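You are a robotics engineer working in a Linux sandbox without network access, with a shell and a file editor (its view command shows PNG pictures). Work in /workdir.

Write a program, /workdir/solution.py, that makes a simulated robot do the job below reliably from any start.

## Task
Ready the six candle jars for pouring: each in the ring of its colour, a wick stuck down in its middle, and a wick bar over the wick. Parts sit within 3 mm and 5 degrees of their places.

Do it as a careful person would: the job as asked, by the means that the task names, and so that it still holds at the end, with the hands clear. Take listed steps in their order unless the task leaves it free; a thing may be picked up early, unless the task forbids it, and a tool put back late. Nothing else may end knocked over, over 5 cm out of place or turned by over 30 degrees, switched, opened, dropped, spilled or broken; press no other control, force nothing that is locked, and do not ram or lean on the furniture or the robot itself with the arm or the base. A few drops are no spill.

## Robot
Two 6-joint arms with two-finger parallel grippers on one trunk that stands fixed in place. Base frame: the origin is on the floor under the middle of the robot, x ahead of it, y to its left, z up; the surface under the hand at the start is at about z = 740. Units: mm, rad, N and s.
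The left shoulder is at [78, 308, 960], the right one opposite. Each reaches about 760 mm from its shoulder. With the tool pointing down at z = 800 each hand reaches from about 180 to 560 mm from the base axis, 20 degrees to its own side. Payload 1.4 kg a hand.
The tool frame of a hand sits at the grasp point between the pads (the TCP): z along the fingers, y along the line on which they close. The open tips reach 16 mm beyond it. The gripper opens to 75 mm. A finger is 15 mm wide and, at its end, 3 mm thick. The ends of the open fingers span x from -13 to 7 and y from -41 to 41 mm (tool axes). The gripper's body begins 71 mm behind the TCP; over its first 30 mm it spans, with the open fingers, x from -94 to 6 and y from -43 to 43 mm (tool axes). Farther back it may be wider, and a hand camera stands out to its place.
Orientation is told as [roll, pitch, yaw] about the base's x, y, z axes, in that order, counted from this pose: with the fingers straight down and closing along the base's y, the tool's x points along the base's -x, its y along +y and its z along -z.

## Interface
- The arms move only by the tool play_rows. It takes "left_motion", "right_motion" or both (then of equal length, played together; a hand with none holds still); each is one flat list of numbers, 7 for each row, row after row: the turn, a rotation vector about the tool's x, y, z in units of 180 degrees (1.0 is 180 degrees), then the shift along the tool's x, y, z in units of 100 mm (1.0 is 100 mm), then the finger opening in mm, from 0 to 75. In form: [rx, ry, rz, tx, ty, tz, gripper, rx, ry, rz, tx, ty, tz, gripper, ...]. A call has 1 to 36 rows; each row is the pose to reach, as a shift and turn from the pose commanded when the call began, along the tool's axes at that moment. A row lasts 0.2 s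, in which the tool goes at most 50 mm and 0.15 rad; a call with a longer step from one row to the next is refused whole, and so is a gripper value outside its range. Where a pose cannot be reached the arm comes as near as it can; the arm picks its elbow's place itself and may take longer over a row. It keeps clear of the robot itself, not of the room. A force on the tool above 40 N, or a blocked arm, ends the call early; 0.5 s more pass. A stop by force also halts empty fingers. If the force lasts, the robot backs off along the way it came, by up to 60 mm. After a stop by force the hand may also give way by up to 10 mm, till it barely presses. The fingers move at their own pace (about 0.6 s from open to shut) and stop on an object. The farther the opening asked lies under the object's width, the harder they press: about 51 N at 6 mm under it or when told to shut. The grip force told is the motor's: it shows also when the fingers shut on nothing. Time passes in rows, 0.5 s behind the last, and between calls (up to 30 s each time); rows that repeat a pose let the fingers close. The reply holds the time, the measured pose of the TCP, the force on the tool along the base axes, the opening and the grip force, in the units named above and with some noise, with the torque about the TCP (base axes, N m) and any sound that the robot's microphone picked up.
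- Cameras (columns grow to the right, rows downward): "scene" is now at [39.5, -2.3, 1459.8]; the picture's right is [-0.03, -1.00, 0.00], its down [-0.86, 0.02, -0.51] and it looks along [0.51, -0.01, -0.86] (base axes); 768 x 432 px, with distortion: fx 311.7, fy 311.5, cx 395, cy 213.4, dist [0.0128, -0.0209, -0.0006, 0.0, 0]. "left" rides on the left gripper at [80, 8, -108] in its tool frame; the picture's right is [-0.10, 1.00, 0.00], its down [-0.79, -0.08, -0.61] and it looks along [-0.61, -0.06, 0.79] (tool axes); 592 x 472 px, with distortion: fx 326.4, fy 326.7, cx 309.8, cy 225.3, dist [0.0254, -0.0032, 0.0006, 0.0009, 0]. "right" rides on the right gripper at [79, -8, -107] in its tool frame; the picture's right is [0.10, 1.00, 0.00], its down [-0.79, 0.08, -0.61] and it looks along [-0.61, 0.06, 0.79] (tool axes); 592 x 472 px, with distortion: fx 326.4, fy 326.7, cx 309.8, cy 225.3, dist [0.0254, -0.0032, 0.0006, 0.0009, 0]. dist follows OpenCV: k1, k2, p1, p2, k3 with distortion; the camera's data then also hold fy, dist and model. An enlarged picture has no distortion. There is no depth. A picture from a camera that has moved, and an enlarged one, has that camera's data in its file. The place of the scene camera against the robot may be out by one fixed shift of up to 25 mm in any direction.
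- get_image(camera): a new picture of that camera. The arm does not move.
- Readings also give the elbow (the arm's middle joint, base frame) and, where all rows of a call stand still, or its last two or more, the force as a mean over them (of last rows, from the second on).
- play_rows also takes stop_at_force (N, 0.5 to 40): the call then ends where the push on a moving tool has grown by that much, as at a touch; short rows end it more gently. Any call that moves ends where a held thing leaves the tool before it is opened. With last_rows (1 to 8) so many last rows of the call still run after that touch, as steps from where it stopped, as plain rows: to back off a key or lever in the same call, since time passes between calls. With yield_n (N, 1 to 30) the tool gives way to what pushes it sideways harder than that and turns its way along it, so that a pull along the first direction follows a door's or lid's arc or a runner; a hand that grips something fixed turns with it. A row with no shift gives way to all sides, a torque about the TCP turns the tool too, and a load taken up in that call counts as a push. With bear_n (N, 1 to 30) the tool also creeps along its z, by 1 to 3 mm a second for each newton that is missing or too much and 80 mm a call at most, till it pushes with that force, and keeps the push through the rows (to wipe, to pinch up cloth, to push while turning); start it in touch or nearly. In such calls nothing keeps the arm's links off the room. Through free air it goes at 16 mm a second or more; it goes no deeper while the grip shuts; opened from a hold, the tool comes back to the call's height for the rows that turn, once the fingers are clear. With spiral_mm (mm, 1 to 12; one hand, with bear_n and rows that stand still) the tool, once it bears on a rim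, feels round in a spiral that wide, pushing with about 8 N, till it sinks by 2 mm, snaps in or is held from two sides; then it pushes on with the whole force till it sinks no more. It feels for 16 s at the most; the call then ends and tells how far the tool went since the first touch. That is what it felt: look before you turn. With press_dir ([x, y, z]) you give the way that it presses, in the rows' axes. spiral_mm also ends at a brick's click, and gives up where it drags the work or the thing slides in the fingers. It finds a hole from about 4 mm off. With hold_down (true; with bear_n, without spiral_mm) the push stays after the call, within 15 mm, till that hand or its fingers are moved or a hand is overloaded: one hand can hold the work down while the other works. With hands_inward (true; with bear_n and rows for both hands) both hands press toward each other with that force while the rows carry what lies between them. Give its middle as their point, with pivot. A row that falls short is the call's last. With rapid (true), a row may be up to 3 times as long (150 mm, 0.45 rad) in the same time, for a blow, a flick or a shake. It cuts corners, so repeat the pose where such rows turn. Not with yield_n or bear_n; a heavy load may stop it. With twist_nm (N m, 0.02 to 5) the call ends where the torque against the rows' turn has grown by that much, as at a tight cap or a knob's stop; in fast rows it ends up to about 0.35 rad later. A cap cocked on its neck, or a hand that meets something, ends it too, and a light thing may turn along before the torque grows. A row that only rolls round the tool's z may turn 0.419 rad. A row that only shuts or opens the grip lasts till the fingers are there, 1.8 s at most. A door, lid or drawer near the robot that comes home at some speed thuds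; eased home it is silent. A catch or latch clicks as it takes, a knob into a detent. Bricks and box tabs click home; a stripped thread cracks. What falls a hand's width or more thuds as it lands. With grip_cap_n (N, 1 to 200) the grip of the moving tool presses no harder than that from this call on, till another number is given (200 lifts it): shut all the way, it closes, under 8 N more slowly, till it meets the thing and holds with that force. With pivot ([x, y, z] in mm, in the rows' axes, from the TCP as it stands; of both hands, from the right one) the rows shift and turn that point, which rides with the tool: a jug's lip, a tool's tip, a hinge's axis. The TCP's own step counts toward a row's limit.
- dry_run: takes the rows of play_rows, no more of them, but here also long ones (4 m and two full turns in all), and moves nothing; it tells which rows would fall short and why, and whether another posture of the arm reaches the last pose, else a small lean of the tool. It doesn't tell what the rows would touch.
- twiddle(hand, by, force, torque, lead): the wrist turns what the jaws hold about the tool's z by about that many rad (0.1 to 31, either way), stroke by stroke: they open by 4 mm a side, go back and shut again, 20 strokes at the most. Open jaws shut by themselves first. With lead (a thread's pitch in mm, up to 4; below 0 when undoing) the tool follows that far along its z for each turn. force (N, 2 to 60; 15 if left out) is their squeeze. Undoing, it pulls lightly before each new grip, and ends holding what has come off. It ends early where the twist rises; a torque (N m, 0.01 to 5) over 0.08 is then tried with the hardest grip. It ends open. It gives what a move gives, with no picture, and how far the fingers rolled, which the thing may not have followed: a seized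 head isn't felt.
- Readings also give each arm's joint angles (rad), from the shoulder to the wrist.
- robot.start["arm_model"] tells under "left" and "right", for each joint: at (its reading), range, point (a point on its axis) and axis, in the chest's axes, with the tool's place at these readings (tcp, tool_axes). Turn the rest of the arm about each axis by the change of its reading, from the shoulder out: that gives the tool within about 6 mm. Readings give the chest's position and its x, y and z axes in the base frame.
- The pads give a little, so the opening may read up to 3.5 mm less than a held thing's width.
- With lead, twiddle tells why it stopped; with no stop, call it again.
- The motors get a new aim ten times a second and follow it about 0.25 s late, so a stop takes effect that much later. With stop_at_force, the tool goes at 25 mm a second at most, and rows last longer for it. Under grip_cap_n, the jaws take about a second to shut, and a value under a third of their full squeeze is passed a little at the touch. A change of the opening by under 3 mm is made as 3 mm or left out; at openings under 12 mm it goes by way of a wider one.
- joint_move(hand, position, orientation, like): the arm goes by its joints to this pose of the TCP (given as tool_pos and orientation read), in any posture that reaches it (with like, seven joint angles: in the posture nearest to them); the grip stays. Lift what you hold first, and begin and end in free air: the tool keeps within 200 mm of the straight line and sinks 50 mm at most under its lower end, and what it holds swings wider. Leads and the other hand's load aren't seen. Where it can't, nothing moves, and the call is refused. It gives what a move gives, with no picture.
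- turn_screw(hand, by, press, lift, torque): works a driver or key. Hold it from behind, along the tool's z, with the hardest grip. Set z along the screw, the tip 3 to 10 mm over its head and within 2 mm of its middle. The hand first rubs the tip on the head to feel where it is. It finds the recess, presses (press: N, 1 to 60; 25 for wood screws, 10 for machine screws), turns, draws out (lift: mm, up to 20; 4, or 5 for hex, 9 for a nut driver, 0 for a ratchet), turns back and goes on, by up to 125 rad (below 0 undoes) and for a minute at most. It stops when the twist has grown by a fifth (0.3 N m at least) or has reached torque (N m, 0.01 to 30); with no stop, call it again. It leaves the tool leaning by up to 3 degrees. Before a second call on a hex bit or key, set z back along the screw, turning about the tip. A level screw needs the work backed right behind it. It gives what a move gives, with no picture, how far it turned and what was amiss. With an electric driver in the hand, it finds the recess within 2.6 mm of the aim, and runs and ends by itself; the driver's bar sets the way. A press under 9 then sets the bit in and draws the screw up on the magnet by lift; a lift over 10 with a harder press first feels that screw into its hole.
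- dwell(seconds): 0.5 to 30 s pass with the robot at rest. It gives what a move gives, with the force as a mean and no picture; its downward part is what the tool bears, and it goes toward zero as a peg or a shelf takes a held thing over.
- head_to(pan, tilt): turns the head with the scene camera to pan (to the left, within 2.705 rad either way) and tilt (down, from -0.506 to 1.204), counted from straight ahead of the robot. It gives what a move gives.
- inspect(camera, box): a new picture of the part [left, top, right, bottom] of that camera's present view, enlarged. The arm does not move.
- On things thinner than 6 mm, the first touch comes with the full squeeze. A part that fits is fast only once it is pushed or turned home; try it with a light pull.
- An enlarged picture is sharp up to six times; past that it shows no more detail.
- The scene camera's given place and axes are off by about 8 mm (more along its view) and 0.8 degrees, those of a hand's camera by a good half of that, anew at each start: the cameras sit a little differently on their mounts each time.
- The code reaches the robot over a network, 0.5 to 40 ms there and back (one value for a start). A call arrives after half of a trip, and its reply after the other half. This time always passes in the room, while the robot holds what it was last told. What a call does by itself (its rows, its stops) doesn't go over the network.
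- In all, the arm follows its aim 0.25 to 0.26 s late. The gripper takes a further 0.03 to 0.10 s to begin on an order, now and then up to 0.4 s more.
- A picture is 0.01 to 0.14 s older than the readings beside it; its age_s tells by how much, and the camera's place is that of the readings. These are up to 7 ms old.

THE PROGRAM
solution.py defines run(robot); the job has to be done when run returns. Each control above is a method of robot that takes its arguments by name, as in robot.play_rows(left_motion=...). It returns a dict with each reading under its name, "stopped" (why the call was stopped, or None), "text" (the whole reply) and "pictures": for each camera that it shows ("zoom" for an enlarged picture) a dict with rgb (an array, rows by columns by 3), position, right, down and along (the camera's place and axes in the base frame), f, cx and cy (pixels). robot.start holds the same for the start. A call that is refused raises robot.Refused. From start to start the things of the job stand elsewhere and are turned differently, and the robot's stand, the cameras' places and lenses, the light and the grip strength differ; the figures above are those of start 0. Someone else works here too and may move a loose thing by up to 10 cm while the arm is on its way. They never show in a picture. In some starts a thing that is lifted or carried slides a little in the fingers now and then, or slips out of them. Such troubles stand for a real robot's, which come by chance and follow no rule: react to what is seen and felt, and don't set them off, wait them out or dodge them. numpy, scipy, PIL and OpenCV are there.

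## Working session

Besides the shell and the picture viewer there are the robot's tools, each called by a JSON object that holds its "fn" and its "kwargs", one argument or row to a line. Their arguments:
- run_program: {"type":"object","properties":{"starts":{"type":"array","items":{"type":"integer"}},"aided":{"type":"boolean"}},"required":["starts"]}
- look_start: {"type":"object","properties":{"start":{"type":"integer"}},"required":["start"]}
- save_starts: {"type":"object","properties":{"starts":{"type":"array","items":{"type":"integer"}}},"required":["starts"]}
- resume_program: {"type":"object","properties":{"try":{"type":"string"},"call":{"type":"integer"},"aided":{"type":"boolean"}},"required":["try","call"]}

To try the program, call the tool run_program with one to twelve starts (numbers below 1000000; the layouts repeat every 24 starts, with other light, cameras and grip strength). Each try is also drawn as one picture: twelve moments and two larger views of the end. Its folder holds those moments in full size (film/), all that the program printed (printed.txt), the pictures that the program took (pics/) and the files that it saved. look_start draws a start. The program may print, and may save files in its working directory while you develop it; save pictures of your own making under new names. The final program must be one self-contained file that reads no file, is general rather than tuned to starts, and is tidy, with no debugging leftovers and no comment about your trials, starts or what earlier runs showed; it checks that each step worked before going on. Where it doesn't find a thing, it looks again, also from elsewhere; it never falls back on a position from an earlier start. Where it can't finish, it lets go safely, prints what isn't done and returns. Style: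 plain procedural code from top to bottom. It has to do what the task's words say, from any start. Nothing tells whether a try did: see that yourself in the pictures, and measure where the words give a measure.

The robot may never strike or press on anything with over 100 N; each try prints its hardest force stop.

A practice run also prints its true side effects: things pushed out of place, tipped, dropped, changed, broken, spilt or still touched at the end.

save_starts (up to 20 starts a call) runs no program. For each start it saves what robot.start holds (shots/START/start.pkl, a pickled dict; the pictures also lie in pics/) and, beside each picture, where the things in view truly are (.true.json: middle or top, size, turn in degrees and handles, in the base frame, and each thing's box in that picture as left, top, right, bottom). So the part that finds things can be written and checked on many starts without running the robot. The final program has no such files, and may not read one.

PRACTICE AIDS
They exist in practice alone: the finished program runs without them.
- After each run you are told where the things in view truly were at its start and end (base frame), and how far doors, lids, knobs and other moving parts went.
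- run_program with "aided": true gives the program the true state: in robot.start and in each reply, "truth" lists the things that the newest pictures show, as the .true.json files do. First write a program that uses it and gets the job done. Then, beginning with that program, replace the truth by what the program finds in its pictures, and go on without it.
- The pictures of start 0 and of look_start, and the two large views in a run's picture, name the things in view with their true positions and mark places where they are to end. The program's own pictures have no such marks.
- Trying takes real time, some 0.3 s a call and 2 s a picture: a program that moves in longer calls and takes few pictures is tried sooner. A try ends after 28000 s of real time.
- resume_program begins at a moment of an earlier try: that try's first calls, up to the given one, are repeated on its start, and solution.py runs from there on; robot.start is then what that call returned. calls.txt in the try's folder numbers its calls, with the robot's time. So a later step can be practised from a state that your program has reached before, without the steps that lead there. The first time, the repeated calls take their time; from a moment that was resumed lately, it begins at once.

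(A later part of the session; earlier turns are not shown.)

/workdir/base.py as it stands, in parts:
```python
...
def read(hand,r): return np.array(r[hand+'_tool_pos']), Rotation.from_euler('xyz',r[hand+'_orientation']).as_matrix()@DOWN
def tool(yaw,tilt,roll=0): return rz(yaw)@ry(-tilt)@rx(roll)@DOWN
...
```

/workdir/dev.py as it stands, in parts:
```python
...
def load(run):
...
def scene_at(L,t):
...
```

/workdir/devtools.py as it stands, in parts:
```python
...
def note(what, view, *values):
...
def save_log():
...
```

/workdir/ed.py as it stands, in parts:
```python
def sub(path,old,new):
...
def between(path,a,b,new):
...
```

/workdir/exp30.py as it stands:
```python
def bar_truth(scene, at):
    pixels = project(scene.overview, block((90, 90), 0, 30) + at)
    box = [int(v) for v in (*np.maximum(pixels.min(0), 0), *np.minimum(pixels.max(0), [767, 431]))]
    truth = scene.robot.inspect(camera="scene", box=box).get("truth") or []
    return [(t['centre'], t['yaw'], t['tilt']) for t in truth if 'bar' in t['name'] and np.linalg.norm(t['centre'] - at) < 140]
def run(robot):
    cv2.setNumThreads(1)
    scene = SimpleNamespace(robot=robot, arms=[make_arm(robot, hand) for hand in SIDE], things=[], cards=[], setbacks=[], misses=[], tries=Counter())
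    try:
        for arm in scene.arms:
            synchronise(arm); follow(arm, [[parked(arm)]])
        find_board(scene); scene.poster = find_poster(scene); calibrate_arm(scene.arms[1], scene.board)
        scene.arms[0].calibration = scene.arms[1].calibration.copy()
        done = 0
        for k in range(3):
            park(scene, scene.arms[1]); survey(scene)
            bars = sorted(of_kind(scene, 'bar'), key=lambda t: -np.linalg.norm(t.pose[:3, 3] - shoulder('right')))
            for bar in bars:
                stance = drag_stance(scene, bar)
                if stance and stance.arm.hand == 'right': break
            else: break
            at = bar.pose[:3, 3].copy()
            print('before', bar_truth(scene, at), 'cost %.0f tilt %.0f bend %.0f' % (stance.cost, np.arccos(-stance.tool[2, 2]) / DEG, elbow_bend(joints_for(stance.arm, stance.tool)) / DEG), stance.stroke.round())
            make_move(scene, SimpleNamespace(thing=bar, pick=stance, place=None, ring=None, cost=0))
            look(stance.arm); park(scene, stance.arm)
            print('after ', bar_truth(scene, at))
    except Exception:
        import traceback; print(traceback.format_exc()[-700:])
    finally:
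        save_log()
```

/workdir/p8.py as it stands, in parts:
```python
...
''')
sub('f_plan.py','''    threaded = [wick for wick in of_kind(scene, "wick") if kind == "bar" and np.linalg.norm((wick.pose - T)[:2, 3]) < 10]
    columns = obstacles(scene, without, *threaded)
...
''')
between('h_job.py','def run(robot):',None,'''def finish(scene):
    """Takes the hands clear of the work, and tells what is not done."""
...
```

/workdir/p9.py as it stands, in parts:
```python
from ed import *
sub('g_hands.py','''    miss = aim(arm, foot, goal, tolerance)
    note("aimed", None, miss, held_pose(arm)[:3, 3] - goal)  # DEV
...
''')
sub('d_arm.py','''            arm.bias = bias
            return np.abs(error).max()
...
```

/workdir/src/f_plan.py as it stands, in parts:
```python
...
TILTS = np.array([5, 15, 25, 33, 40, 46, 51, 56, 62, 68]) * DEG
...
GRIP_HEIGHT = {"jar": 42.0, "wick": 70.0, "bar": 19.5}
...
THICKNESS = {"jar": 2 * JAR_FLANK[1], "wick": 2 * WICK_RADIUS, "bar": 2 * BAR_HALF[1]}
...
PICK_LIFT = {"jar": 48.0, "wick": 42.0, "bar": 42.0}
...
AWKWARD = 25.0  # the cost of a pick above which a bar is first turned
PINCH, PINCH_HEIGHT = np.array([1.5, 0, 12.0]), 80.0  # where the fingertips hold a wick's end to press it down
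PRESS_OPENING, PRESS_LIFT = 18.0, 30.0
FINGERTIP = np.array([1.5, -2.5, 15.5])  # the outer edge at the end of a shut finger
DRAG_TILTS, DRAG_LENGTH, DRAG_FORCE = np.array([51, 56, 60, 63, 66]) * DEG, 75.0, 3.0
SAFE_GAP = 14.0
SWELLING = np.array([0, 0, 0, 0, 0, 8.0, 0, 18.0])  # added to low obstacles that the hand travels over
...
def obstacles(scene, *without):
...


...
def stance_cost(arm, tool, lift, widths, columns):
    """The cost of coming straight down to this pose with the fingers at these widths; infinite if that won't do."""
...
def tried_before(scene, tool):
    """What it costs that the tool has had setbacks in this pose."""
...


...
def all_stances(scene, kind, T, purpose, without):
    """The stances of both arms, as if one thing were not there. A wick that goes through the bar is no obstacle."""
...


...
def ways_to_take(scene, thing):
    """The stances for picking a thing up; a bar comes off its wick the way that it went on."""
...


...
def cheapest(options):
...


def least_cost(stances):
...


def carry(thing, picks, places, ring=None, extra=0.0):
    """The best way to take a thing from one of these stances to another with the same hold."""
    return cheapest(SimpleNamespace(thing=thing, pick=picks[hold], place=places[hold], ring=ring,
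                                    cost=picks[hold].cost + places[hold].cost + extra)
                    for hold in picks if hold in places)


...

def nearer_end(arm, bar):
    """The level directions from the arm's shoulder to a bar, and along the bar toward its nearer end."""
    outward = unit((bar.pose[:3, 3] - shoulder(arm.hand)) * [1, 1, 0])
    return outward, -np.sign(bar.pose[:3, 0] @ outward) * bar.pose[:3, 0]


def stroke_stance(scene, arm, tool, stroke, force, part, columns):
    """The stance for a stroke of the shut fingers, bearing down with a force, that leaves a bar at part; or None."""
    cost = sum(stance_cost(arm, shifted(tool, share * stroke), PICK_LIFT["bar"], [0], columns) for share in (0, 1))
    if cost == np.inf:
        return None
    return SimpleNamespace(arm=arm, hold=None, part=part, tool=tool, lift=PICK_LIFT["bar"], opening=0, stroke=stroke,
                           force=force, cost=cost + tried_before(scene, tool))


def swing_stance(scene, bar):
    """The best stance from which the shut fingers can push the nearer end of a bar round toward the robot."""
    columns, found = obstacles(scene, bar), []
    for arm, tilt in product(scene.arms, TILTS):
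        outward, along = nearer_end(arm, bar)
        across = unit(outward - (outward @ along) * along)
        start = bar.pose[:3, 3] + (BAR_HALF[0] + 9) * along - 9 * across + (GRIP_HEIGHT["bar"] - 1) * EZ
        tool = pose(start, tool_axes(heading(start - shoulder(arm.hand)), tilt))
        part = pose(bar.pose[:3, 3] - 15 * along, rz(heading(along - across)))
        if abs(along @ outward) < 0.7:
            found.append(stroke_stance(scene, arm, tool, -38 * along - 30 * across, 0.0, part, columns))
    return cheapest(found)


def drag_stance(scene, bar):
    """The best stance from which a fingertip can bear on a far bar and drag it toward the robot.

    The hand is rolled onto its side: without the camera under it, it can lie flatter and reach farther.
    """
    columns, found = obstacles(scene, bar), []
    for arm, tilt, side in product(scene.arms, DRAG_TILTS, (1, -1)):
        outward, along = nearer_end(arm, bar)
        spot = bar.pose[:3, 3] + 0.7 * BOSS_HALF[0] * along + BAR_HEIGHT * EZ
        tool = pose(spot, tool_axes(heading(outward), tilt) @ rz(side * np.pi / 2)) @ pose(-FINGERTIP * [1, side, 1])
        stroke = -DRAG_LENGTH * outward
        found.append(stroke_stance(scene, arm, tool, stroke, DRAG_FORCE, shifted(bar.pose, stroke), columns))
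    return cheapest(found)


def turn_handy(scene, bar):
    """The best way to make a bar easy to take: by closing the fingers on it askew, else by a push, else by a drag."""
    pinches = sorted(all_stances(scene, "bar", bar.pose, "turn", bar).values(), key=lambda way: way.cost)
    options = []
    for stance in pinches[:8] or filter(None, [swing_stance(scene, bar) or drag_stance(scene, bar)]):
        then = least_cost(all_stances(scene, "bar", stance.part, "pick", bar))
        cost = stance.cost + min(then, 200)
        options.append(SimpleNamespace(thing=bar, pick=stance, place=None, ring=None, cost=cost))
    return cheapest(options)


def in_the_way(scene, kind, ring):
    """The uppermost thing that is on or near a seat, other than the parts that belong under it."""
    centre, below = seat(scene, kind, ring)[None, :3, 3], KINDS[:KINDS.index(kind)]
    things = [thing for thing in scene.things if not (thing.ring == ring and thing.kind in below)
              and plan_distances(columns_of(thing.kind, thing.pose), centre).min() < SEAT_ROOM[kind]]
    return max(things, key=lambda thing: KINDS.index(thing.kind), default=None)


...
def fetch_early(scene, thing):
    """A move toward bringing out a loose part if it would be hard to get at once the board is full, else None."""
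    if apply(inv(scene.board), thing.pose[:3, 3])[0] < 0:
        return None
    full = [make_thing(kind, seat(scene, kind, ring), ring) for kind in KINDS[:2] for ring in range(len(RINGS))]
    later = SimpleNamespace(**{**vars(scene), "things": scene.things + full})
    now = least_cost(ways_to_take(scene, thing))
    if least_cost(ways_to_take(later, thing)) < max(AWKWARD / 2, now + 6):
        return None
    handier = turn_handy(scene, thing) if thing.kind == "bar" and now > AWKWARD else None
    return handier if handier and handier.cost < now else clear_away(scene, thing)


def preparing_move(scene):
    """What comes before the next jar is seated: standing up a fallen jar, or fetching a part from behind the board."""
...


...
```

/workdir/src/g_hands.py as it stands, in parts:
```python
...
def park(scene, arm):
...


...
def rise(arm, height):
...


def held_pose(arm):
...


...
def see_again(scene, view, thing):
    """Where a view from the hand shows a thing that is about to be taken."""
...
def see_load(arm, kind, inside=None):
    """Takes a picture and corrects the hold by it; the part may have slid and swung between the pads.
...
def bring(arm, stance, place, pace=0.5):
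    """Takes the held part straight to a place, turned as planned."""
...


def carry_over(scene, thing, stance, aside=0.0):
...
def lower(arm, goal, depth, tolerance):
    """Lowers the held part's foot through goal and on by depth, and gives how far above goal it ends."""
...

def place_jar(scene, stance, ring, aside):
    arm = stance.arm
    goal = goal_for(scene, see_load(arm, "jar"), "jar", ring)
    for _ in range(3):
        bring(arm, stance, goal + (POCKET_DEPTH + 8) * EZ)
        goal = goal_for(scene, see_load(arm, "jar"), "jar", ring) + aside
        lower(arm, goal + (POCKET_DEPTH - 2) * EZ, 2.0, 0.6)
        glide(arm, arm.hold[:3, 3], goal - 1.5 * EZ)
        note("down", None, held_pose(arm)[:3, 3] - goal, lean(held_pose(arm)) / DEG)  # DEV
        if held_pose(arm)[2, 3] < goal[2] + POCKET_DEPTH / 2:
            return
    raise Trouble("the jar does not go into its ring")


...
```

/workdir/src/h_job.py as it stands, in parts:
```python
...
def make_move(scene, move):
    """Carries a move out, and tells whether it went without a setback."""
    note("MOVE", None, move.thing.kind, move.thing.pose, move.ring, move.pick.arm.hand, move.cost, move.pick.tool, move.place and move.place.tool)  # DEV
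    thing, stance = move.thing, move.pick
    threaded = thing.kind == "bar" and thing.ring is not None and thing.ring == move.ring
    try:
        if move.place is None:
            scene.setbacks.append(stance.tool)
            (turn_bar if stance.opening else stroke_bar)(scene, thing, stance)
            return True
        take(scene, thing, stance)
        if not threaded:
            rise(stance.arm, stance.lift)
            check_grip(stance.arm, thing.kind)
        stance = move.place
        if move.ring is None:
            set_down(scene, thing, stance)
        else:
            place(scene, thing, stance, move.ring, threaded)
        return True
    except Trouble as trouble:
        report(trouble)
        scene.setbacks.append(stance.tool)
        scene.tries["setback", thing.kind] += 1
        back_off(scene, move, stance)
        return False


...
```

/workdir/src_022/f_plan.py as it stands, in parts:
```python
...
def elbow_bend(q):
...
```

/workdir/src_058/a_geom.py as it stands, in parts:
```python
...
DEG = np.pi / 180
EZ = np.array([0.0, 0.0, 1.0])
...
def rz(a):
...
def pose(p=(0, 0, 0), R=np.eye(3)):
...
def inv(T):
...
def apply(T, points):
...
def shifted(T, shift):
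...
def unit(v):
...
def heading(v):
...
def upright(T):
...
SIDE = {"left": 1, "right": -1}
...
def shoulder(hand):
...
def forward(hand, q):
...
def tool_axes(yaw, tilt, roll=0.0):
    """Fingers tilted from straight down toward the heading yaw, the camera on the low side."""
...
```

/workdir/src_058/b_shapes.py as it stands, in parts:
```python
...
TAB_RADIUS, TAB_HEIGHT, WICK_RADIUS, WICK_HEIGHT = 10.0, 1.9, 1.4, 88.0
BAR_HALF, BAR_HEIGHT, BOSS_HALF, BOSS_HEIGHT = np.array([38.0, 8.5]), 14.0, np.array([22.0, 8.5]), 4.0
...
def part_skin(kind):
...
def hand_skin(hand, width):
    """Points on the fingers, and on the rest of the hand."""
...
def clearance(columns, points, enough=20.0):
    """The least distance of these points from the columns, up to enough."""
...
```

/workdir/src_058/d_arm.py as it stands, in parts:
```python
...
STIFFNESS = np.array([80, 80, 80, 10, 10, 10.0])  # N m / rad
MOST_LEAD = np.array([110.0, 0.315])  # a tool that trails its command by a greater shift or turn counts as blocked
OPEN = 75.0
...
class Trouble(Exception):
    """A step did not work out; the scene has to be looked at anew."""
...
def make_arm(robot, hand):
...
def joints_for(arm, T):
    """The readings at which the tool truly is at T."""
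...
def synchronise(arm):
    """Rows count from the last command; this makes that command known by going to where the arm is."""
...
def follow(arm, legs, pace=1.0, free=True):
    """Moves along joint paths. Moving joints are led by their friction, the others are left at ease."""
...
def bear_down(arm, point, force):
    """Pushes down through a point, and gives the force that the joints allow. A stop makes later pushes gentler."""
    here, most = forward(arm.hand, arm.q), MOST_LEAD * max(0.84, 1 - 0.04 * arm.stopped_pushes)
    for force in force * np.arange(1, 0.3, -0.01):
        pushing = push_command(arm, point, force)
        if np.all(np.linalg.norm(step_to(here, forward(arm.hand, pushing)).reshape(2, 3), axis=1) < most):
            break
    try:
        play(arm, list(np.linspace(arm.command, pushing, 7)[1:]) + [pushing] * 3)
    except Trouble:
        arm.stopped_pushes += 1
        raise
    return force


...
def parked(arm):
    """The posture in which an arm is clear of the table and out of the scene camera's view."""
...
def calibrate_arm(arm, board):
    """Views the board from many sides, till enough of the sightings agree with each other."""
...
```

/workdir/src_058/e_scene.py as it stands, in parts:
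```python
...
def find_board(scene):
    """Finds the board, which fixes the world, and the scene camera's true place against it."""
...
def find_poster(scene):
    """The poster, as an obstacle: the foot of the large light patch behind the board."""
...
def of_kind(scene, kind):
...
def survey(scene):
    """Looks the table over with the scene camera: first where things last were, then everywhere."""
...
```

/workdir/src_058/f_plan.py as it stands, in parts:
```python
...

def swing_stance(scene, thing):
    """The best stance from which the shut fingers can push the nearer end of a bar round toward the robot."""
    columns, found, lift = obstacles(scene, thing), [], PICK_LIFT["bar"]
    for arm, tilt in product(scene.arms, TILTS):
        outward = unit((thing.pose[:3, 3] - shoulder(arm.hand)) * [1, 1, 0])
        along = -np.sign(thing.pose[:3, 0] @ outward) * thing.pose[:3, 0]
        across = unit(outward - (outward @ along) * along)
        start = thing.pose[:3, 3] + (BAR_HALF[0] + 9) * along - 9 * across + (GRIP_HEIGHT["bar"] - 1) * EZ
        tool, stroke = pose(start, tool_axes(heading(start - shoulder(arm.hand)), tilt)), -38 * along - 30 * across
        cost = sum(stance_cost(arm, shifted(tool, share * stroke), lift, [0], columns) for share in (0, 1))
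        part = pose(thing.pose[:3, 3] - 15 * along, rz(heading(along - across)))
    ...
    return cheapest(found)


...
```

View /workdir/v/a.png

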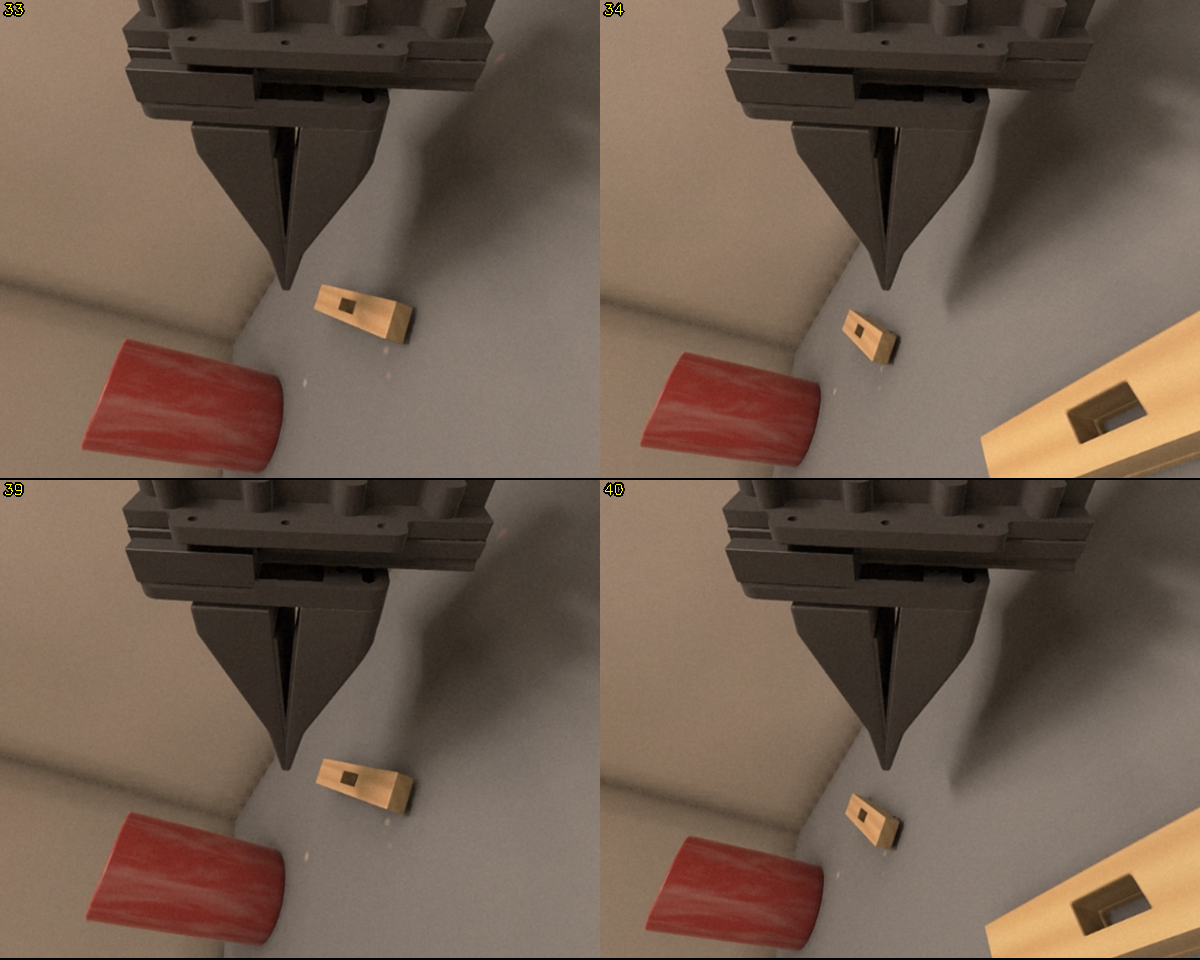

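```bash
cd /workdir && python3 - <<'E'
from ed import *
between('f_plan.py','def nearer_end(','def stroke_stance(','''def bearings(arm, bar):
    """Level directions: from the shoulder to a bar, along it to its nearer end, and across it to its farther side."""
    outward = unit((bar.pose[:3, 3] - shoulder(arm.hand)) * [1, 1, 0])
    along, across = (np.copysign(1, axis @ outward) * axis for axis in upright(bar.pose)[:3, :2].T)
    return outward, -along, across


''')
sub('f_plan.py','''        outward, along = nearer_end(arm, bar)
        across = unit(outward - (outward @ along) * along)
''','''        outward, along, across = bearings(arm, bar)
''')
between('f_plan.py','def drag_stance(','def turn_handy(','''def drag_stance(scene, bar):
    """The best stance from which a fingertip can hook over a far bar's edge and drag it toward the robot.

    The hand is rolled onto its side: without the camera under it, it can lie flatter and reach farther.
    """
    columns, found = obstacles(scene, bar), []
    for arm, tilt, side, offset in product(scene.arms, DRAG_TILTS, (1, -1), (6, 14, 22)):
        outward, along, across = bearings(arm, bar)
        R = tool_axes(heading(outward), tilt) @ rz(side * np.pi / 2)
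        square = R[:, 0] @ across < 0
        corner = FINGERTIP_CORNERS[int(square)] * [1, side, 1]
        spot = bar.pose[:3, 3] + offset * along + (BAR_HALF[1] + 3) * across + (BAR_HEIGHT - 2) * EZ
        stroke = -DRAG_LENGTH * unit(outward + across)
        stance = stroke_stance(scene, arm, pose(spot - R @ corner, R), stroke, DRAG_FORCE, shifted(bar.pose, stroke), columns)
        if stance:
            stance.cost += offset + 15 * (not square)
            stance.info = (offset, square)  # DEV
            found.append(stance)
    return cheapest(found)


''')
sub('f_plan.py','''FINGERTIP = np.array([1.5, -2.5, 15.5])  # the outer edge at the end of a shut finger
DRAG_TILTS, DRAG_LENGTH, DRAG_FORCE = np.array([51, 56, 60, 63, 66]) * DEG, 75.0, 3.0
''','''FINGERTIP_CORNERS = np.array([[-3, -2.5, 15], [6, -2.5, 16]])  # of a shut finger's outside: the blunt, the square one
DRAG_TILTS, DRAG_LENGTH, DRAG_FORCE = np.array([51, 56, 60, 63, 66]) * DEG, 55.0, 3.0
''')
E
cat > t126.py <<'E'
from dev import *
for run in ('056_start92','049_start20','059_start19'):
  for alone in (0,1):
    L=load(run)
    try: s=scene_at([next(e for e in L if e[0]=='things')],1e9)
    except StopIteration: continue
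    bars=sorted(of_kind(s,'bar'), key=lambda t: -np.linalg.norm(t.pose[:3, 3] - shoulder('right')))
    if alone: s.things=[t for t in s.things if t.kind!='bar' or t is bars[0]]
    for t in bars[:1]:
        d=drag_stance(s,t)
        print(t.pose[:2,3],'drag',d and (round(d.cost),d.info,round(np.arccos(-d.tool[2,2])/DEG),(joints_for(d.arm,d.tool)/DEG).round(),round(elbow_bend(joints_for(d.arm,d.tool))/DEG),(apply(d.tool,hand_skin(d.arm.hand,0)[0])[:,2].min()).round(1),apply(d.tool,hand_skin(d.arm.hand,0)[1])[:,2].min().round(1), least_cost(all_stances(s,'bar',d.part,'pick',t))))
E
python3 t126.py
```

```text
[ 777.79 -568.1 ] drag (77, (22, np.False_), 63, array([-21.,  92., -58., -92.,  -0., -89.]), 18, np.float64(751.5), np.float64(749.1), np.float64(61.816545227477334))
[ 777.79 -568.1 ] drag (73, (22, np.True_), 66, array([-12.,  93., -58., -96.,  -9.,  87.]), 18, np.float64(752.0), np.float64(745.1), np.float64(61.816545227477334))
[ 725.58 -576.46] drag (73, (22, np.False_), 63, array([-21.,  91., -57., -93.,  -3., -91.]), 19, np.float64(751.5), np.float64(749.1), np.float64(65.7704594319609))
[ 725.58 -576.46] drag (73, (22, np.False_), 63, array([-21.,  91., -57., -93.,  -3., -91.]), 19, np.float64(751.5), np.float64(749.1), np.float64(65.7704594319609))
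```

```bash
cd /workdir && python3 - <<'E'
from ed import *
sub('f_plan.py','(1, -1), (6, 14, 22)):','(1, -1), DRAG_OFFSETS):')
sub('f_plan.py','''(BAR_HALF[1] + 3) * across + (BAR_HEIGHT - 2) * EZ''','''(BAR_HALF[1] + 4) * across + (BAR_HEIGHT - 2) * EZ''')
sub('f_plan.py','''unit(outward + across)''','''unit(outward + 2 * across)''')
sub('f_plan.py','''DRAG_TILTS, DRAG_LENGTH, DRAG_FORCE = np.array([51, 56, 60, 63, 66]) * DEG, 55.0, 3.0
''','''DRAG_TILTS, DRAG_OFFSETS = np.array([56, 60, 63, 65]) * DEG, (14, 22, 30)
DRAG_LENGTH, DRAG_FORCE = 55.0, 3.0
''')
s=open('exp30.py').read()
s=s.replace('''def run(robot):
''','''DRAG_TILTS, DRAG_OFFSETS = np.array([63, 65]) * DEG, (30,)
def run(robot):
''').replace("'cost %.0f tilt","bar.pose[:2,3].round(), round(heading(bar.pose[:3,0])/DEG), stance.info, 'cost %.0f tilt").replace("            print('after ', bar_truth(scene, at))\n","            print('after ', bar_truth(scene, at))\n        survey(scene); print([(t.pose[:2,3].round().tolist(), round(heading(t.pose[:3,0])/DEG)) for t in of_kind(scene,'bar')])\n")
s=s.replace("and np.linalg.norm(t['centre'] - at) < 140","and np.linalg.norm(t['centre'] - at) < 80")
open('exp30.py','w').write(s)
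E
python3 t126.py; python3 build.py exp30.py
```

```text
[ 777.79 -568.1 ] drag (67, (30, np.False_), 60, array([-21.,  90., -56., -89.,  -1., -90.]), 20, np.float64(751.5), np.float64(753.4), inf)
[ 777.79 -568.1 ] drag (59, (30, np.True_), 63, array([-12.,  91., -56., -93.,  -9.,  86.]), 21, np.float64(752.0), np.float64(749.5), inf)
[ 725.58 -576.46] drag (65, (30, np.False_), 60, array([-20.,  89., -55., -89.,  -3., -91.]), 21, np.float64(751.5), np.float64(753.4), inf)
[ 725.58 -576.46] drag (65, (30, np.False_), 60, array([-20.,  89., -55., -89.,  -3., -91.]), 21, np.float64(751.5), np.float64(753.4), inf)
2355 lines
```

{"fn": "run_program", "kwargs": {
  "starts": [92,16,7],
  "aided": true
}}

```text
start 92: the program ran to its end; ended at 156 s after 114 calls; force stops 0; side effects: none; picture: runs/060_start92/film.png
truly, at the start (base frame, mm): candle jar middle [749.0, 181.0, 770.0], turned -61.0 degrees; tabbed wick middle [303.0, -250.0, 789.0], turned -76.0 degrees; wick bar middle [663.0, -265.0, 747.0], turned -83.0 degrees; candle jar middle [567.0, 234.0, 770.0], turned 39.0 degrees; tabbed wick middle [317.0, -309.0, 789.0], turned -76.0 degrees; wick bar middle [563.0, -340.0, 747.0], turned -15.0 degrees; candle jar middle [699.0, 390.0, 770.0], turned -133.0 degrees; tabbed wick middle [332.0, -367.0, 789.0], turned -76.0 degrees; wick bar middle [461.0, -434.0, 747.0], turned -2.0 degrees; candle jar middle [552.0, 114.0, 770.0], turned 106.0 degrees; tabbed wick middle [361.0, -236.0, 789.0], turned -76.0 degrees; wick bar middle [637.0, -446.0, 747.0], turned -5.0 degrees; candle jar middle [390.0, 411.0, 770.0], turned 70.0 degrees; tabbed wick middle [376.0, -294.0, 789.0], turned -76.0 degrees; wick bar middle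 [482.0, -509.0, 747.0], turned 13.0 degrees; candle jar middle [335.0, 93.0, 770.0], turned 114.0 degrees
truly, at the end (base frame, mm): candle jar middle [749.0, 181.0, 770.0], turned -61.0 degrees; tabbed wick middle [303.0, -250.0, 789.0], turned -76.0 degrees; wick bar middle [663.0, -265.0, 747.0], turned -83.0 degrees; candle jar middle [567.0, 234.0, 770.0], turned 39.0 degrees; tabbed wick middle [317.0, -309.0, 789.0], turned -76.0 degrees; wick bar middle [563.0, -340.0, 747.0], turned -15.0 degrees; candle jar middle [699.0, 390.0, 770.0], turned -133.0 degrees; tabbed wick middle [332.0, -367.0, 789.0], turned -76.0 degrees; wick bar middle [461.0, -434.0, 747.0], turned -2.0 degrees; candle jar middle [552.0, 114.0, 770.0], turned 106.0 degrees; tabbed wick middle [361.0, -236.0, 789.0], turned -76.0 degrees; wick bar middle [637.0, -446.0, 747.0], turned -5.0 degrees; candle jar middle [390.0, 411.0, 770.0], turned 70.0 degrees; tabbed wick middle [376.0, -294.0, 789.0], turned -76.0 degrees; wick bar middle [482.0, -509.0, 747.0], turned 13.0 degrees; candle jar middle [335.0, 93.0, 770.0], turned 114.0 degrees
before [] [ 778. -568.] 127 (30, np.False_) cost 67 tilt 63 bend 25 [-52. -18.   0.]
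after  []
before [] [ 777. -569.] 126 (30, np.False_) cost 75 tilt 63 bend 25 [-52. -17.   0.]
Setback: the fingers do not get down to the bar.
after  []
before [] [ 778. -571.] 127 (30, np.False_) cost 90 tilt 63 bend 24 [-52. -17.   0.]
after  []
[([589.0, -344.0], 164), ([507.0, -513.0], 13), ([690.0, -270.0], 97), ([662.0, -451.0], 174), ([486.0, -437.0], -2), ([779.0, -573.0], 126)]

start 16: the program ran to its end; ended at 125 s after 114 calls; force stops 0; side effects: none; picture: runs/060_start16/film.png
truly, at the start (base frame, mm): candle jar middle [344.0, 462.0, 770.0], turned 42.0 degrees; tabbed wick middle [329.0, -221.0, 789.0], turned -62.0 degrees; wick bar middle [627.0, -186.0, 747.0], turned 49.0 degrees; candle jar middle [317.0, -76.0, 770.0], turned 70.0 degrees; tabbed wick middle [357.0, -274.0, 789.0], turned -62.0 degrees; wick bar middle [605.0, -255.0, 747.0], turned -3.0 degrees; candle jar middle [363.0, 83.0, 770.0], turned 102.0 degrees; tabbed wick middle [385.0, -328.0, 789.0], turned -62.0 degrees; wick bar middle [537.0, -328.0, 747.0], turned -1.0 degrees; candle jar middle [755.0, 247.0, 770.0], turned 170.0 degrees; tabbed wick middle [383.0, -193.0, 789.0], turned -62.0 degrees; wick bar middle [751.0, -310.0, 747.0], turned -147.0 degrees; candle jar middle [529.0, 338.0, 770.0], turned 68.0 degrees; tabbed wick middle [410.0, -247.0, 789.0], turned -62.0 degrees; wick bar middle [592.0, -520.0, 747.0], turned 112.0 degrees; candle jar middle [320.0, 297.0, 770.0], turned -97.0 degrees
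truly, at the end (base frame, mm): candle jar middle [344.0, 462.0, 770.0], turned 42.0 degrees; tabbed wick middle [329.0, -221.0, 789.0], turned -62.0 degrees; wick bar middle [627.0, -186.0, 747.0], turned 49.0 degrees; candle jar middle [317.0, -76.0, 770.0], turned 70.0 degrees; tabbed wick middle [357.0, -274.0, 789.0], turned -62.0 degrees; wick bar middle [605.0, -255.0, 747.0], turned -3.0 degrees; candle jar middle [363.0, 83.0, 770.0], turned 102.0 degrees; tabbed wick middle [385.0, -328.0, 789.0], turned -62.0 degrees; wick bar middle [537.0, -328.0, 747.0], turned -1.0 degrees; candle jar middle [755.0, 247.0, 770.0], turned 170.0 degrees; tabbed wick middle [383.0, -193.0, 789.0], turned -62.0 degrees; wick bar middle [751.0, -310.0, 747.0], turned -147.0 degrees; candle jar middle [529.0, 338.0, 770.0], turned 68.0 degrees; tabbed wick middle [410.0, -247.0, 789.0], turned -62.0 degrees; wick bar middle [571.0, -521.0, 747.0], turned 152.0 degrees; candle jar middle [320.0, 297.0, 770.0], turned -97.0 degrees
before [([592.0, -520.0, 747.0], 112.0, 0)] [ 630. -509.] 114 (30, np.False_) cost 63 tilt 63 bend 101 [-54.  -9.   0.]
after  [([571.0, -521.0, 747.0], 152.0, 0)]
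before [([571.0, -521.0, 747.0], 152.0, 0)] [ 610. -510.] 154 (30, np.True_) cost 47 tilt 63 bend 110 [-43. -34.   0.]
after  [([571.0, -521.0, 747.0], 152.0, 0)]
before [([571.0, -521.0, 747.0], 152.0, 0)] [ 610. -510.] 154 (30, np.True_) cost 55 tilt 63 bend 110 [-43. -34.   0.]
after  [([571.0, -521.0, 747.0], 152.0, 0)]
[([594.0, -384.0], 164), ([637.0, -243.0], -1), ([570.0, -318.0], 0), ([657.0, -174.0], 51), ([785.0, -294.0], 35), ([610.0, -510.0], 154)]

start 7: the program ran to its end; ended at 148 s after 139 calls; force stops 0; side effects: none; picture: runs/060_start7/film.png
truly, at the start (base frame, mm): candle jar middle [484.0, 341.0, 770.0], turned -21.0 degrees; tabbed wick middle [317.0, -314.0, 789.0], turned -62.0 degrees; wick bar middle [655.0, -245.0, 747.0], turned 67.0 degrees; candle jar middle [343.0, -86.0, 770.0], turned 168.0 degrees; tabbed wick middle [346.0, -367.0, 789.0], turned -62.0 degrees; wick bar middle [623.0, -328.0, 747.0], turned 3.0 degrees; candle jar middle [331.0, 228.0, 770.0], turned 113.0 degrees; tabbed wick middle [374.0, -420.0, 789.0], turned -62.0 degrees; wick bar middle [621.0, -405.0, 747.0], turned -14.0 degrees; candle jar middle [574.0, 190.0, 770.0], turned -110.0 degrees; tabbed wick middle [370.0, -285.0, 789.0], turned -62.0 degrees; wick bar middle [715.0, -415.0, 747.0], turned 22.0 degrees; candle jar middle [444.0, 196.0, 770.0], turned 40.0 degrees; tabbed wick middle [399.0, -338.0, 789.0], turned -62.0 degrees; wick bar middle [548.0, -536.0, 747.0], turned -85.0 degrees; candle jar middle [717.0, 336.0, 770.0], turned -58.0 degrees
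truly, at the end (base frame, mm): candle jar middle [484.0, 341.0, 770.0], turned -21.0 degrees; tabbed wick middle [317.0, -314.0, 789.0], turned -62.0 degrees; wick bar middle [627.0, -239.0, 748.0], turned 83.0 degrees; candle jar middle [343.0, -86.0, 770.0], turned 168.0 degrees; tabbed wick middle [345.0, -367.0, 789.0], turned -62.0 degrees; wick bar middle [623.0, -328.0, 747.0], turned 3.0 degrees; candle jar middle [331.0, 228.0, 770.0], turned 113.0 degrees; tabbed wick middle [374.0, -420.0, 789.0], turned -62.0 degrees; wick bar middle [621.0, -405.0, 747.0], turned -14.0 degrees; candle jar middle [574.0, 190.0, 770.0], turned -110.0 degrees; tabbed wick middle [370.0, -286.0, 789.0], turned -62.0 degrees; wick bar middle [715.0, -415.0, 747.0], turned 22.0 degrees; candle jar middle [444.0, 196.0, 770.0], turned 40.0 degrees; tabbed wick middle [346.0, -356.0, 750.0], turned -73.0 degrees; wick bar middle [548.0, -536.0, 747.0], turned -85.0 degrees; candle jar middle [717.0, 336.0, 770.0], turned -58.0 degrees
before [([655.0, -245.0, 747.0], 67.0, 0)] [ 679. -254.] 67 (30, np.True_) cost 52 tilt 63 bend 97 [-53.  13.   0.]
after  [([627.0, -239.0, 748.0], 83.0, 90)]
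before [] [548. -18.] 86 (30, np.True_) cost 47 tilt 63 bend 114 [-55.  -7.   0.]
Setback: the bar is not where it was.
after  []
[([652.0, -560.0], 68), ([645.0, -414.0], 165), ([739.0, -425.0], 22), ([647.0, -336.0], 2), ([572.0, -544.0], 95), ([548.0, -18.0], 86)]
```

```bash
cd /workdir; grep -E "MOVE|pick|reached|bearing|swung|SETB" runs/060_start92/notes.txt runs/060_start16/notes.txt runs/060_start7/notes.txt | cut -d: -f2- | cut -c1-200; python3 - <<'E'
from dev import *
L=load('060_start92')
for e in L:
    if e[0]=='play' and 55<e[2]<125:
        print('%.1f'%e[2], 'cmd',(e[3]/DEG).round(1),'q',(e[4]/DEG).round(1),'bend %.1f'%(elbow_bend(e[4])/DEG),forward('right',e[4])[:3,3].round(1),e[5],e[7] or '')
E
```

```text
  46.0 MOVE  bar [ 777.9 -568.3  740. ]/126.9/0.0 None right 0 [ 759.4 -529.7  761. ]/69.5/117.0 None
  60.4 pick #33 bar [ 777.9 -568.3  740. ]/126.9/0.0 [ 783.7 -574.7  740.7]/126.5/0.0 0.81
  69.7 reached  [0.24 0.35 3.87]
  72.0 bearing  [1.2  1.89 0.76] [-9.4  4.3  6.8]
  77.7 swung  [ 1.87 12.48 -8.04] [ 8.7 -1.  -2.1]
  85.0 MOVE  bar [ 777.  -568.9  740. ]/126.3/0.0 None right 0 [ 759.  -530.2  761. ]/69.4/117.0 None
  95.5 pick #39 bar [ 777.  -568.9  740. ]/126.3/0.0 [ 782.5 -574.8  740.9]/126.0/0.0 0.80
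 102.5 reached  [ 0.45 -0.6   3.73]
 103.4 SETBACK  the fingers do not get down to the bar
 118.6 MOVE  bar [ 778.  -570.8  740.9]/127.0/0.0 None right 0 [ 759.6 -532.2  762. ]/69.3/117.0 None
 125.7 pick #44 bar [ 778.  -570.8  740.9]/127.0/0.0 [ 783.7 -576.8  741.4]/126.6/0.0 0.79
 135.1 reached  [-1.35  1.07  1.02]
 136.9 bearing  [-2.06  1.39  0.89] [ 1.9 -0.5  1.4]
 143.0 swung  [-1.46  8.01 -8.59] [ 8.1 -3.  -0.9]
  47.2 MOVE  bar [ 630.5 -508.8  740. ]/113.7/0.0 None right 0 [ 619.4 -469.3  761. ]/69.9/117.0 None
  59.5 pick #33 bar [ 630.5 -508.8  740. ]/113.7/0.0 [ 631.8 -510.9  740.4]/113.5/0.0 0.94
  63.1 reached  [ 0.04 -0.4   3.09]
  65.4 bearing  [-0.65  0.76  0.7 ] [-0.1  0.1  3.6]
  67.5 swung  [-4.34  7.48 -9.32] [ 2.5 -0.9  1.4]
  74.3 MOVE  bar [ 609.6 -510.5  740. ]/153.6/0.0 None right 0 [ 578.1 -475.7  761.5]/-111.0/117.0 None
  83.4 pick #39 bar [ 609.6 -510.5  740. ]/153.6/0.0 [ 611.7 -510.7  740.8]/153.9/0.0 0.96
  87.0 reached  [-2.75  0.2  -0.15]
  88.6 bearing  [ -7.75   1.66 -10.03] [0.4 0.  4.3]
  90.7 swung  [ 1.28 12.49 -9.7 ] [ 4.3  0.9 -2.5]
  97.5 MOVE  bar [ 609.6 -510.5  740. ]/153.6/0.0 None right 0 [ 578.1 -475.7  761.5]/-111.0/117.0 None
 106.2 pick #45 bar [ 609.6 -510.5  740. ]/153.6/0.0 [ 611.9 -510.9  740.7]/153.9/0.0 0.91
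 109.8 reached  [-1.52  1.2  -0.72]
 111.3 bearing  [ -6.15   2.52 -10.21] [-0.5 -0.3  1.5]
 113.5 swung  [ 1.41 12.71 -9.59] [ 2.2  1.8 -2.5]
  90.2 MOVE  bar [ 679.3 -254.2  740. ]/67.2/0.0 None right 0 [ 666.6 -293.7  761.5]/94.2/117.0 None
 105.3 pick #43 bar [ 679.3 -254.2  740. ]/67.2/0.0 [ 678.6 -253.6  739.4]/67.6/0.0 0.90
 109.1 reached  [-1.13 -0.44  0.35]
 110.6 bearing  [-2.47 -0.47 -2.34] [1.2 0.7 1.5]
 112.7 swung  [ -6.36  -4.37 -12.61] [ 4.  -1.5 -3.8]
 119.5 MOVE  bar [547.6 -17.7 760. ]/86.3/0.0 None right 0 [549.8 -60.2 781.5]/120.1/117.0 None
 129.9 pick #54 bar [547.6 -17.7 760. ]/86.3/0.0 None None
 129.9 SETBACK  the bar is not where it was
60.4 cmd [-21.2  82.1 -46.2 -94.2  -1.1 -89.9] q [-21.   81.4 -45.9 -93.4  -1.  -89.4] bend 30.3 [ 746.2 -519.8  778.1] [-1.6  0.6  1.8] 
66.1 cmd [-21.4  92.1 -59.  -90.8  -1.3 -90.1] q [-21.2  90.  -56.8 -91.5  -1.1 -89.8] bend 19.5 [ 752.3 -524.9  748.6] [-3.   2.   1.6] 
68.0 cmd [-21.2  90.4 -57.1 -94.   -1.5 -89.8] q [-21.2  90.6 -57.5 -93.2  -1.2 -89.7] bend 18.7 [ 756.3 -526.3  753.5] [ 0.8 -0.2 -0.3] 
69.7 cmd [-21.2  93.  -57.8 -93.1  -0.9 -89.7] q [-21.1  91.6 -57.5 -93.7  -1.  -89.8] bend 18.7 [ 754.  -523.7  742.2] [-7.3  3.   4.1] 
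70.4 cmd [-21.1  93.1 -57.8 -93.6  -0.7 -89.8] q [-21.1  92.3 -58.6 -93.8  -0.9 -89.8] bend 17.6 [ 755.7 -523.6  742.6] [ 2.3 -0.6  1.1] 
72.0 cmd [-21.   94.2 -58.  -90.1  -1.  -89.1] q [-21.   93.  -59.4 -93.1  -0.4 -89.8] bend 16.8 [ 755.5 -520.7  739.1] [-9.4  4.3  6.8] 
77.7 cmd [ -24.9   79.   -26.8 -105.1    2.4  -87.1] q [ -24.2   78.9  -28.1 -108.6    3.2  -87.9] bend 48.2 [ 702.5 -530.   730.4] [ 8.7 -1.  -2.1] 
79.4 cmd [ -24.1   71.6  -24.1 -105.     3.4  -87.9] q [ -24.    72.8  -24.6 -105.5    3.3  -87.9] bend 51.6 [ 702.4 -527.7  766.2] [ 6.2 -2.7 -2.7] 
85.0 cmd [-14.1 -22.2   0.2  -8.1  -0.2   0.4] q [-13.7 -22.2   0.8  -9.3  -0.2  -0.4] bend 77.1 [ 265.3 -350.  1120.4] [1.  0.  0.2] 
95.5 cmd [-21.   81.9 -45.9 -94.4  -1.3 -90. ] q [-20.7  81.1 -45.7 -93.7  -1.1 -89.6] bend 30.5 [ 748.4 -516.3  781.2] [-6.3  1.9  2.9] 
100.8 cmd [-21.5  91.5 -57.9 -91.4  -0.5 -90.1] q [-21.3  91.6 -59.7 -90.2  -0.7 -89.9] bend 16.5 [ 753.9 -525.8  747.6] [ 3.8 -1.9 -0.5] 
102.5 cmd [-21.3  92.9 -59.5 -90.5  -0.7 -89.9] q [-21.2  92.1 -60.  -89.9  -0.8 -90. ] bend 16.2 [ 753.1 -523.9  742.5] [-10.4   3.9   5. ] 
103.4 cmd [-21.2  93.  -59.8 -90.3  -0.9 -90. ] q [-21.2  91.4 -58.8 -90.6  -0.8 -89.9] bend 17.5 [ 752.6 -523.8  743.8] [0.6 0.6 0.8] 
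104.5 cmd [-21.2  93.  -59.8 -90.3  -0.9 -90. ] q [-21.2  92.1 -60.4 -90.3  -0.6 -90. ] bend 15.8 [ 755.3 -524.4  747.6] [ 0.8 -0.3  1.6] 
108.3 cmd [-21.2  83.7 -53.1 -89.5  -0.6 -90. ] q [-21.2  85.1 -53.9 -89.6  -0.6 -90. ] bend 22.4 [ 754.3 -524.5  780.3] [13.7 -4.5 -5.4] 
118.6 cmd [-14.1 -22.8   0.7  -8.6   0.4   0.4] q [-13.6 -22.1   0.   -9.3  -0.2  -0.6] bend 76.3 [ 266.9 -350.3 1124.1] [ 1.8 -0.2  3.3] 
```

```bash
cd /workdir && mkdir -p src_060 && cp src/*.py src_060/ && cp src_058/[a-h]_*.py src/ && python3 - <<'E'
from ed import *
sub('d_arm.py','np.array([110.0, 0.315])','np.array([106.0, 0.305])')
sub('d_arm.py','max(0.84, 1 - 0.04 * arm.stopped_pushes)','max(0.9, 1 - 0.04 * arm.stopped_pushes)')
sub('f_plan.py','''PRESS_OPENING, PRESS_LIFT = 18.0, 30.0
''','''PRESS_OPENING, PRESS_LIFT = 18.0, 30.0
RAKE_GRIP, RAKE_STROKE, MOST_RAKES = 82.0, 75.0, 4
''')
sub('f_plan.py','''def swing_stance(scene, thing):''','''def bearings(arm, bar):
    """Level directions: from the shoulder to a bar, along it to its nearer end, and across it to its farther side."""
    outward = unit((bar.pose[:3, 3] - shoulder(arm.hand)) * [1, 1, 0])
    along, across = (np.copysign(1, axis @ outward) * axis for axis in upright(bar.pose)[:3, :2].T)
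    return outward, -along, across


def swing_stance(scene, thing):''')
sub('f_plan.py','''        outward = unit((thing.pose[:3, 3] - shoulder(arm.hand)) * [1, 1, 0])
        along = -np.sign(thing.pose[:3, 0] @ outward) * thing.pose[:3, 0]
        across = unit(outward - (outward @ along) * along)
''','''        outward, along, across = bearings(arm, thing)
''')
sub('f_plan.py','''def in_the_way(''','''def out_of_reach(scene, bar):
    """Whether a bar could be neither taken nor turned, even if no other part were near it."""
    alone = SimpleNamespace(**{**vars(scene), "things": [bar]})
    return not ways_to_take(alone, bar) and not turn_handy(alone, bar)


def rake_stance(scene, bar, pick, columns):
    """The best stance in which a wick, held as it is picked, slants outward with its tab behind a bar."""
    arm, hold, lift, found = pick.arm, inv(pick.tool) @ pick.part, PICK_LIFT["bar"], []
    outward, along, across = bearings(arm, bar)
    back = unit(outward + 2 * across)
    behind = bar.pose[:3, 3] + (BAR_HALF[1] + TAB_RADIUS + 6) * back - 3 * along
    for tilt in TILTS[TILTS - pick.hold[1] > 40 * DEG]:
        height = 4 + TAB_RADIUS * np.sin(tilt - pick.hold[1])
        part = pose(behind + height * EZ, tool_axes(heading(outward), tilt) @ hold[:3, :3])
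        tool, stroke = part @ inv(hold), -RAKE_STROKE * back
        cost = sum(stance_cost(arm, shifted(tool, share * stroke), lift, [THICKNESS["wick"]], columns)
                   for share in (0, 1))
        if cost < np.inf and clearance(columns, apply(part, part_skin("wick"))) > 5:
            found.append(SimpleNamespace(arm=arm, bar=bar, part=part, tool=tool, lift=lift, stroke=stroke,
                                         cost=cost + tried_before(scene, tool)))
    return cheapest(found)


def rake_in(scene, bar):
    """The best move that draws a far bar toward the robot with a loose wick, and puts that wick back."""
    options = []
    for wick in (thing for thing in of_kind(scene, "wick") if thing.ring is None):
        for pick in ways_to_take(scene, wick).values():
            pick.tool = shifted(pick.tool, (RAKE_GRIP - GRIP_HEIGHT["wick"]) * EZ)
            rake = rake_stance(scene, bar, pick, obstacles(scene, wick, bar))
            options.append(rake and make_plan(wick, pick.cost + rake.cost, pick, pick, rake=rake))
    return cheapest(options)


def in_the_way(''')
sub('f_plan.py','''def carry(thing, picks''','''def make_plan(thing, cost, pick, place=None, ring=None, rake=None):
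    """A move: a thing is taken, maybe used as a rake, and set down or seated at a ring; with no place, only turned."""
    return SimpleNamespace(thing=thing, cost=cost, pick=pick, place=place, ring=ring, rake=rake)


def carry(thing, picks''')
sub('f_plan.py','''    return cheapest(SimpleNamespace(thing=thing, pick=picks[hold], place=places[hold], ring=ring,
                                    cost=picks[hold].cost + places[hold].cost + extra)
                    for hold in picks if hold in places)''','''    return cheapest(make_plan(thing, picks[hold].cost + places[hold].cost + extra, picks[hold], places[hold], ring)
                    for hold in picks if hold in places)''')
sub('f_plan.py','''        cost = stance.cost + min(then, 200)
        options.append(SimpleNamespace(thing=thing, pick=stance, place=None, ring=None, cost=cost))
''','''        options.append(make_plan(thing, stance.cost + min(then, 200), stance))
''')
sub('f_plan.py','''    handier = turn_handy(scene, thing) if thing.kind == "bar" and now > AWKWARD else None
''','''    if thing.kind == "bar" and now == np.inf and scene.tries["rake"] < MOST_RAKES and out_of_reach(scene, thing):
        return rake_in(scene, thing)
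    handier = turn_handy(scene, thing) if thing.kind == "bar" and now > AWKWARD else None
''')
sub('g_hands.py','''def place_jar(''','''def rake_bar(scene, wick, stance):
    """Lowers the held wick's tab behind a bar, and draws the bar toward the robot."""
    arm, bar = stance.arm, stance.bar
    scene.tries["rake"] += 1
    carry_over(scene, wick, stance)
    start = stance.part[:3, 3] + (see_again(scene, see_load(arm, "wick"), bar) - bar.pose)[:3, 3] * [1, 1, 0]
    bring(arm, stance, start + BAR_HEIGHT * EZ)
    if lower(arm, start, 0.0, 3.0) > 6:
        raise Trouble("the wick does not get down behind the bar")
    bring(arm, stance, start + stance.stroke, 0.2)
    note("raked", None, held_pose(arm)[:3, 3] - start - stance.stroke, arm.force)  # DEV
    bar.pose = shifted(bar.pose, stance.stroke)
    rise(arm, stance.lift)


def place_jar(''')
sub('h_job.py','''        stance = move.place
''','''        if move.rake:
            rake_bar(scene, thing, move.rake)
        stance = move.place
''')
E
cat > t126.py <<'E'
from dev import *
for run in ('056_start92','049_start20'):
    L=load(run); s=scene_at([next(e for e in L if e[0]=='things')],1e9)
    bars=sorted(of_kind(s,'bar'), key=lambda t: -np.linalg.norm(t.pose[:3, 3] - shoulder('right')))
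    t=bars[0]; t0=time.time(); print(out_of_reach(s,t)); m=rake_in(s,t); print(time.time()-t0)
    if m:
        d=m.rake
        print(t.pose[:2,3],m.thing.pose[:2,3],m.pick.hold,m.pick.cost,round(d.cost),round(np.arccos(-d.tool[2,2])/DEG),(joints_for(d.arm,d.tool)/DEG).round(),round(elbow_bend(joints_for(d.arm,d.tool))/DEG),apply(d.part,part_skin('wick'))[:,2].min().round(1),apply(d.tool,hand_skin(d.arm.hand,0)[1])[:,2].min().round(1),d.stroke,d.part[:3,3])
    m=preparing_move(s); print(m.thing.kind,m.thing.pose[:2,3],m.rake is not None)
E
python3 t126.py
cat > exp31.py <<'E'
def run(robot):
    cv2.setNumThreads(1)
    scene = SimpleNamespace(robot=robot, arms=[make_arm(robot, hand) for hand in SIDE], things=[], cards=[], setbacks=[], misses=[], tries=Counter())
    def bars(): return [(t.pose[:2,3].round().tolist(), round(heading(t.pose[:3,0])/DEG)) for t in sorted(of_kind(scene, 'bar'), key=lambda t: -np.linalg.norm(t.pose[:3, 3] - shoulder('right')))[:3]]
    try:
        for arm in scene.arms:
            synchronise(arm); follow(arm, [[parked(arm)]])
        find_board(scene); scene.poster = find_poster(scene); calibrate_arm(scene.arms[1], scene.board)
        scene.arms[0].calibration = scene.arms[1].calibration.copy()
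        for k in range(2):
            park(scene, scene.arms[1]); survey(scene); print(bars())
            bar = max(of_kind(scene, 'bar'), key=lambda t: np.linalg.norm(t.pose[:3, 3] - shoulder('right')))
            move = rake_in(scene, bar); print('out of reach', out_of_reach(scene, bar), move and round(move.cost))
            if move is None or move.pick.arm.hand != 'right': break
            make_move(scene, move)
        park(scene, scene.arms[1]); survey(scene); print(bars())
    except Exception:
        import traceback; print(traceback.format_exc()[-700:])
    finally:
        save_log()
E
python3 build.py exp31.py
```

```text
True
0.8486547470092773
[ 777.79 -568.1 ] [ 387.69 -238.18] ('right', np.float64(0.08726646259971647), 0) 0.03355163790606866 8 62 [-18.  78. -49. -87.  -3.  -1.] 28 744.3 767.0 [-71.1  -23.88   0.  ] [ 802.82 -562.69  752.39]
wick [ 387.69 -238.18] True
True
0.7327895164489746
[ 725.58 -576.46] [ 333.66 -247.32] ('right', np.float64(0.08726646259971647), 0) 0.03407578591525188 10 62 [-17.  79. -51. -86.  -6.  -3.] 26 744.3 767.0 [-71.17 -23.66   0.  ] [ 750.66 -571.11  752.39]
bar [ 635.71 -278.46] False
2361 lines
```

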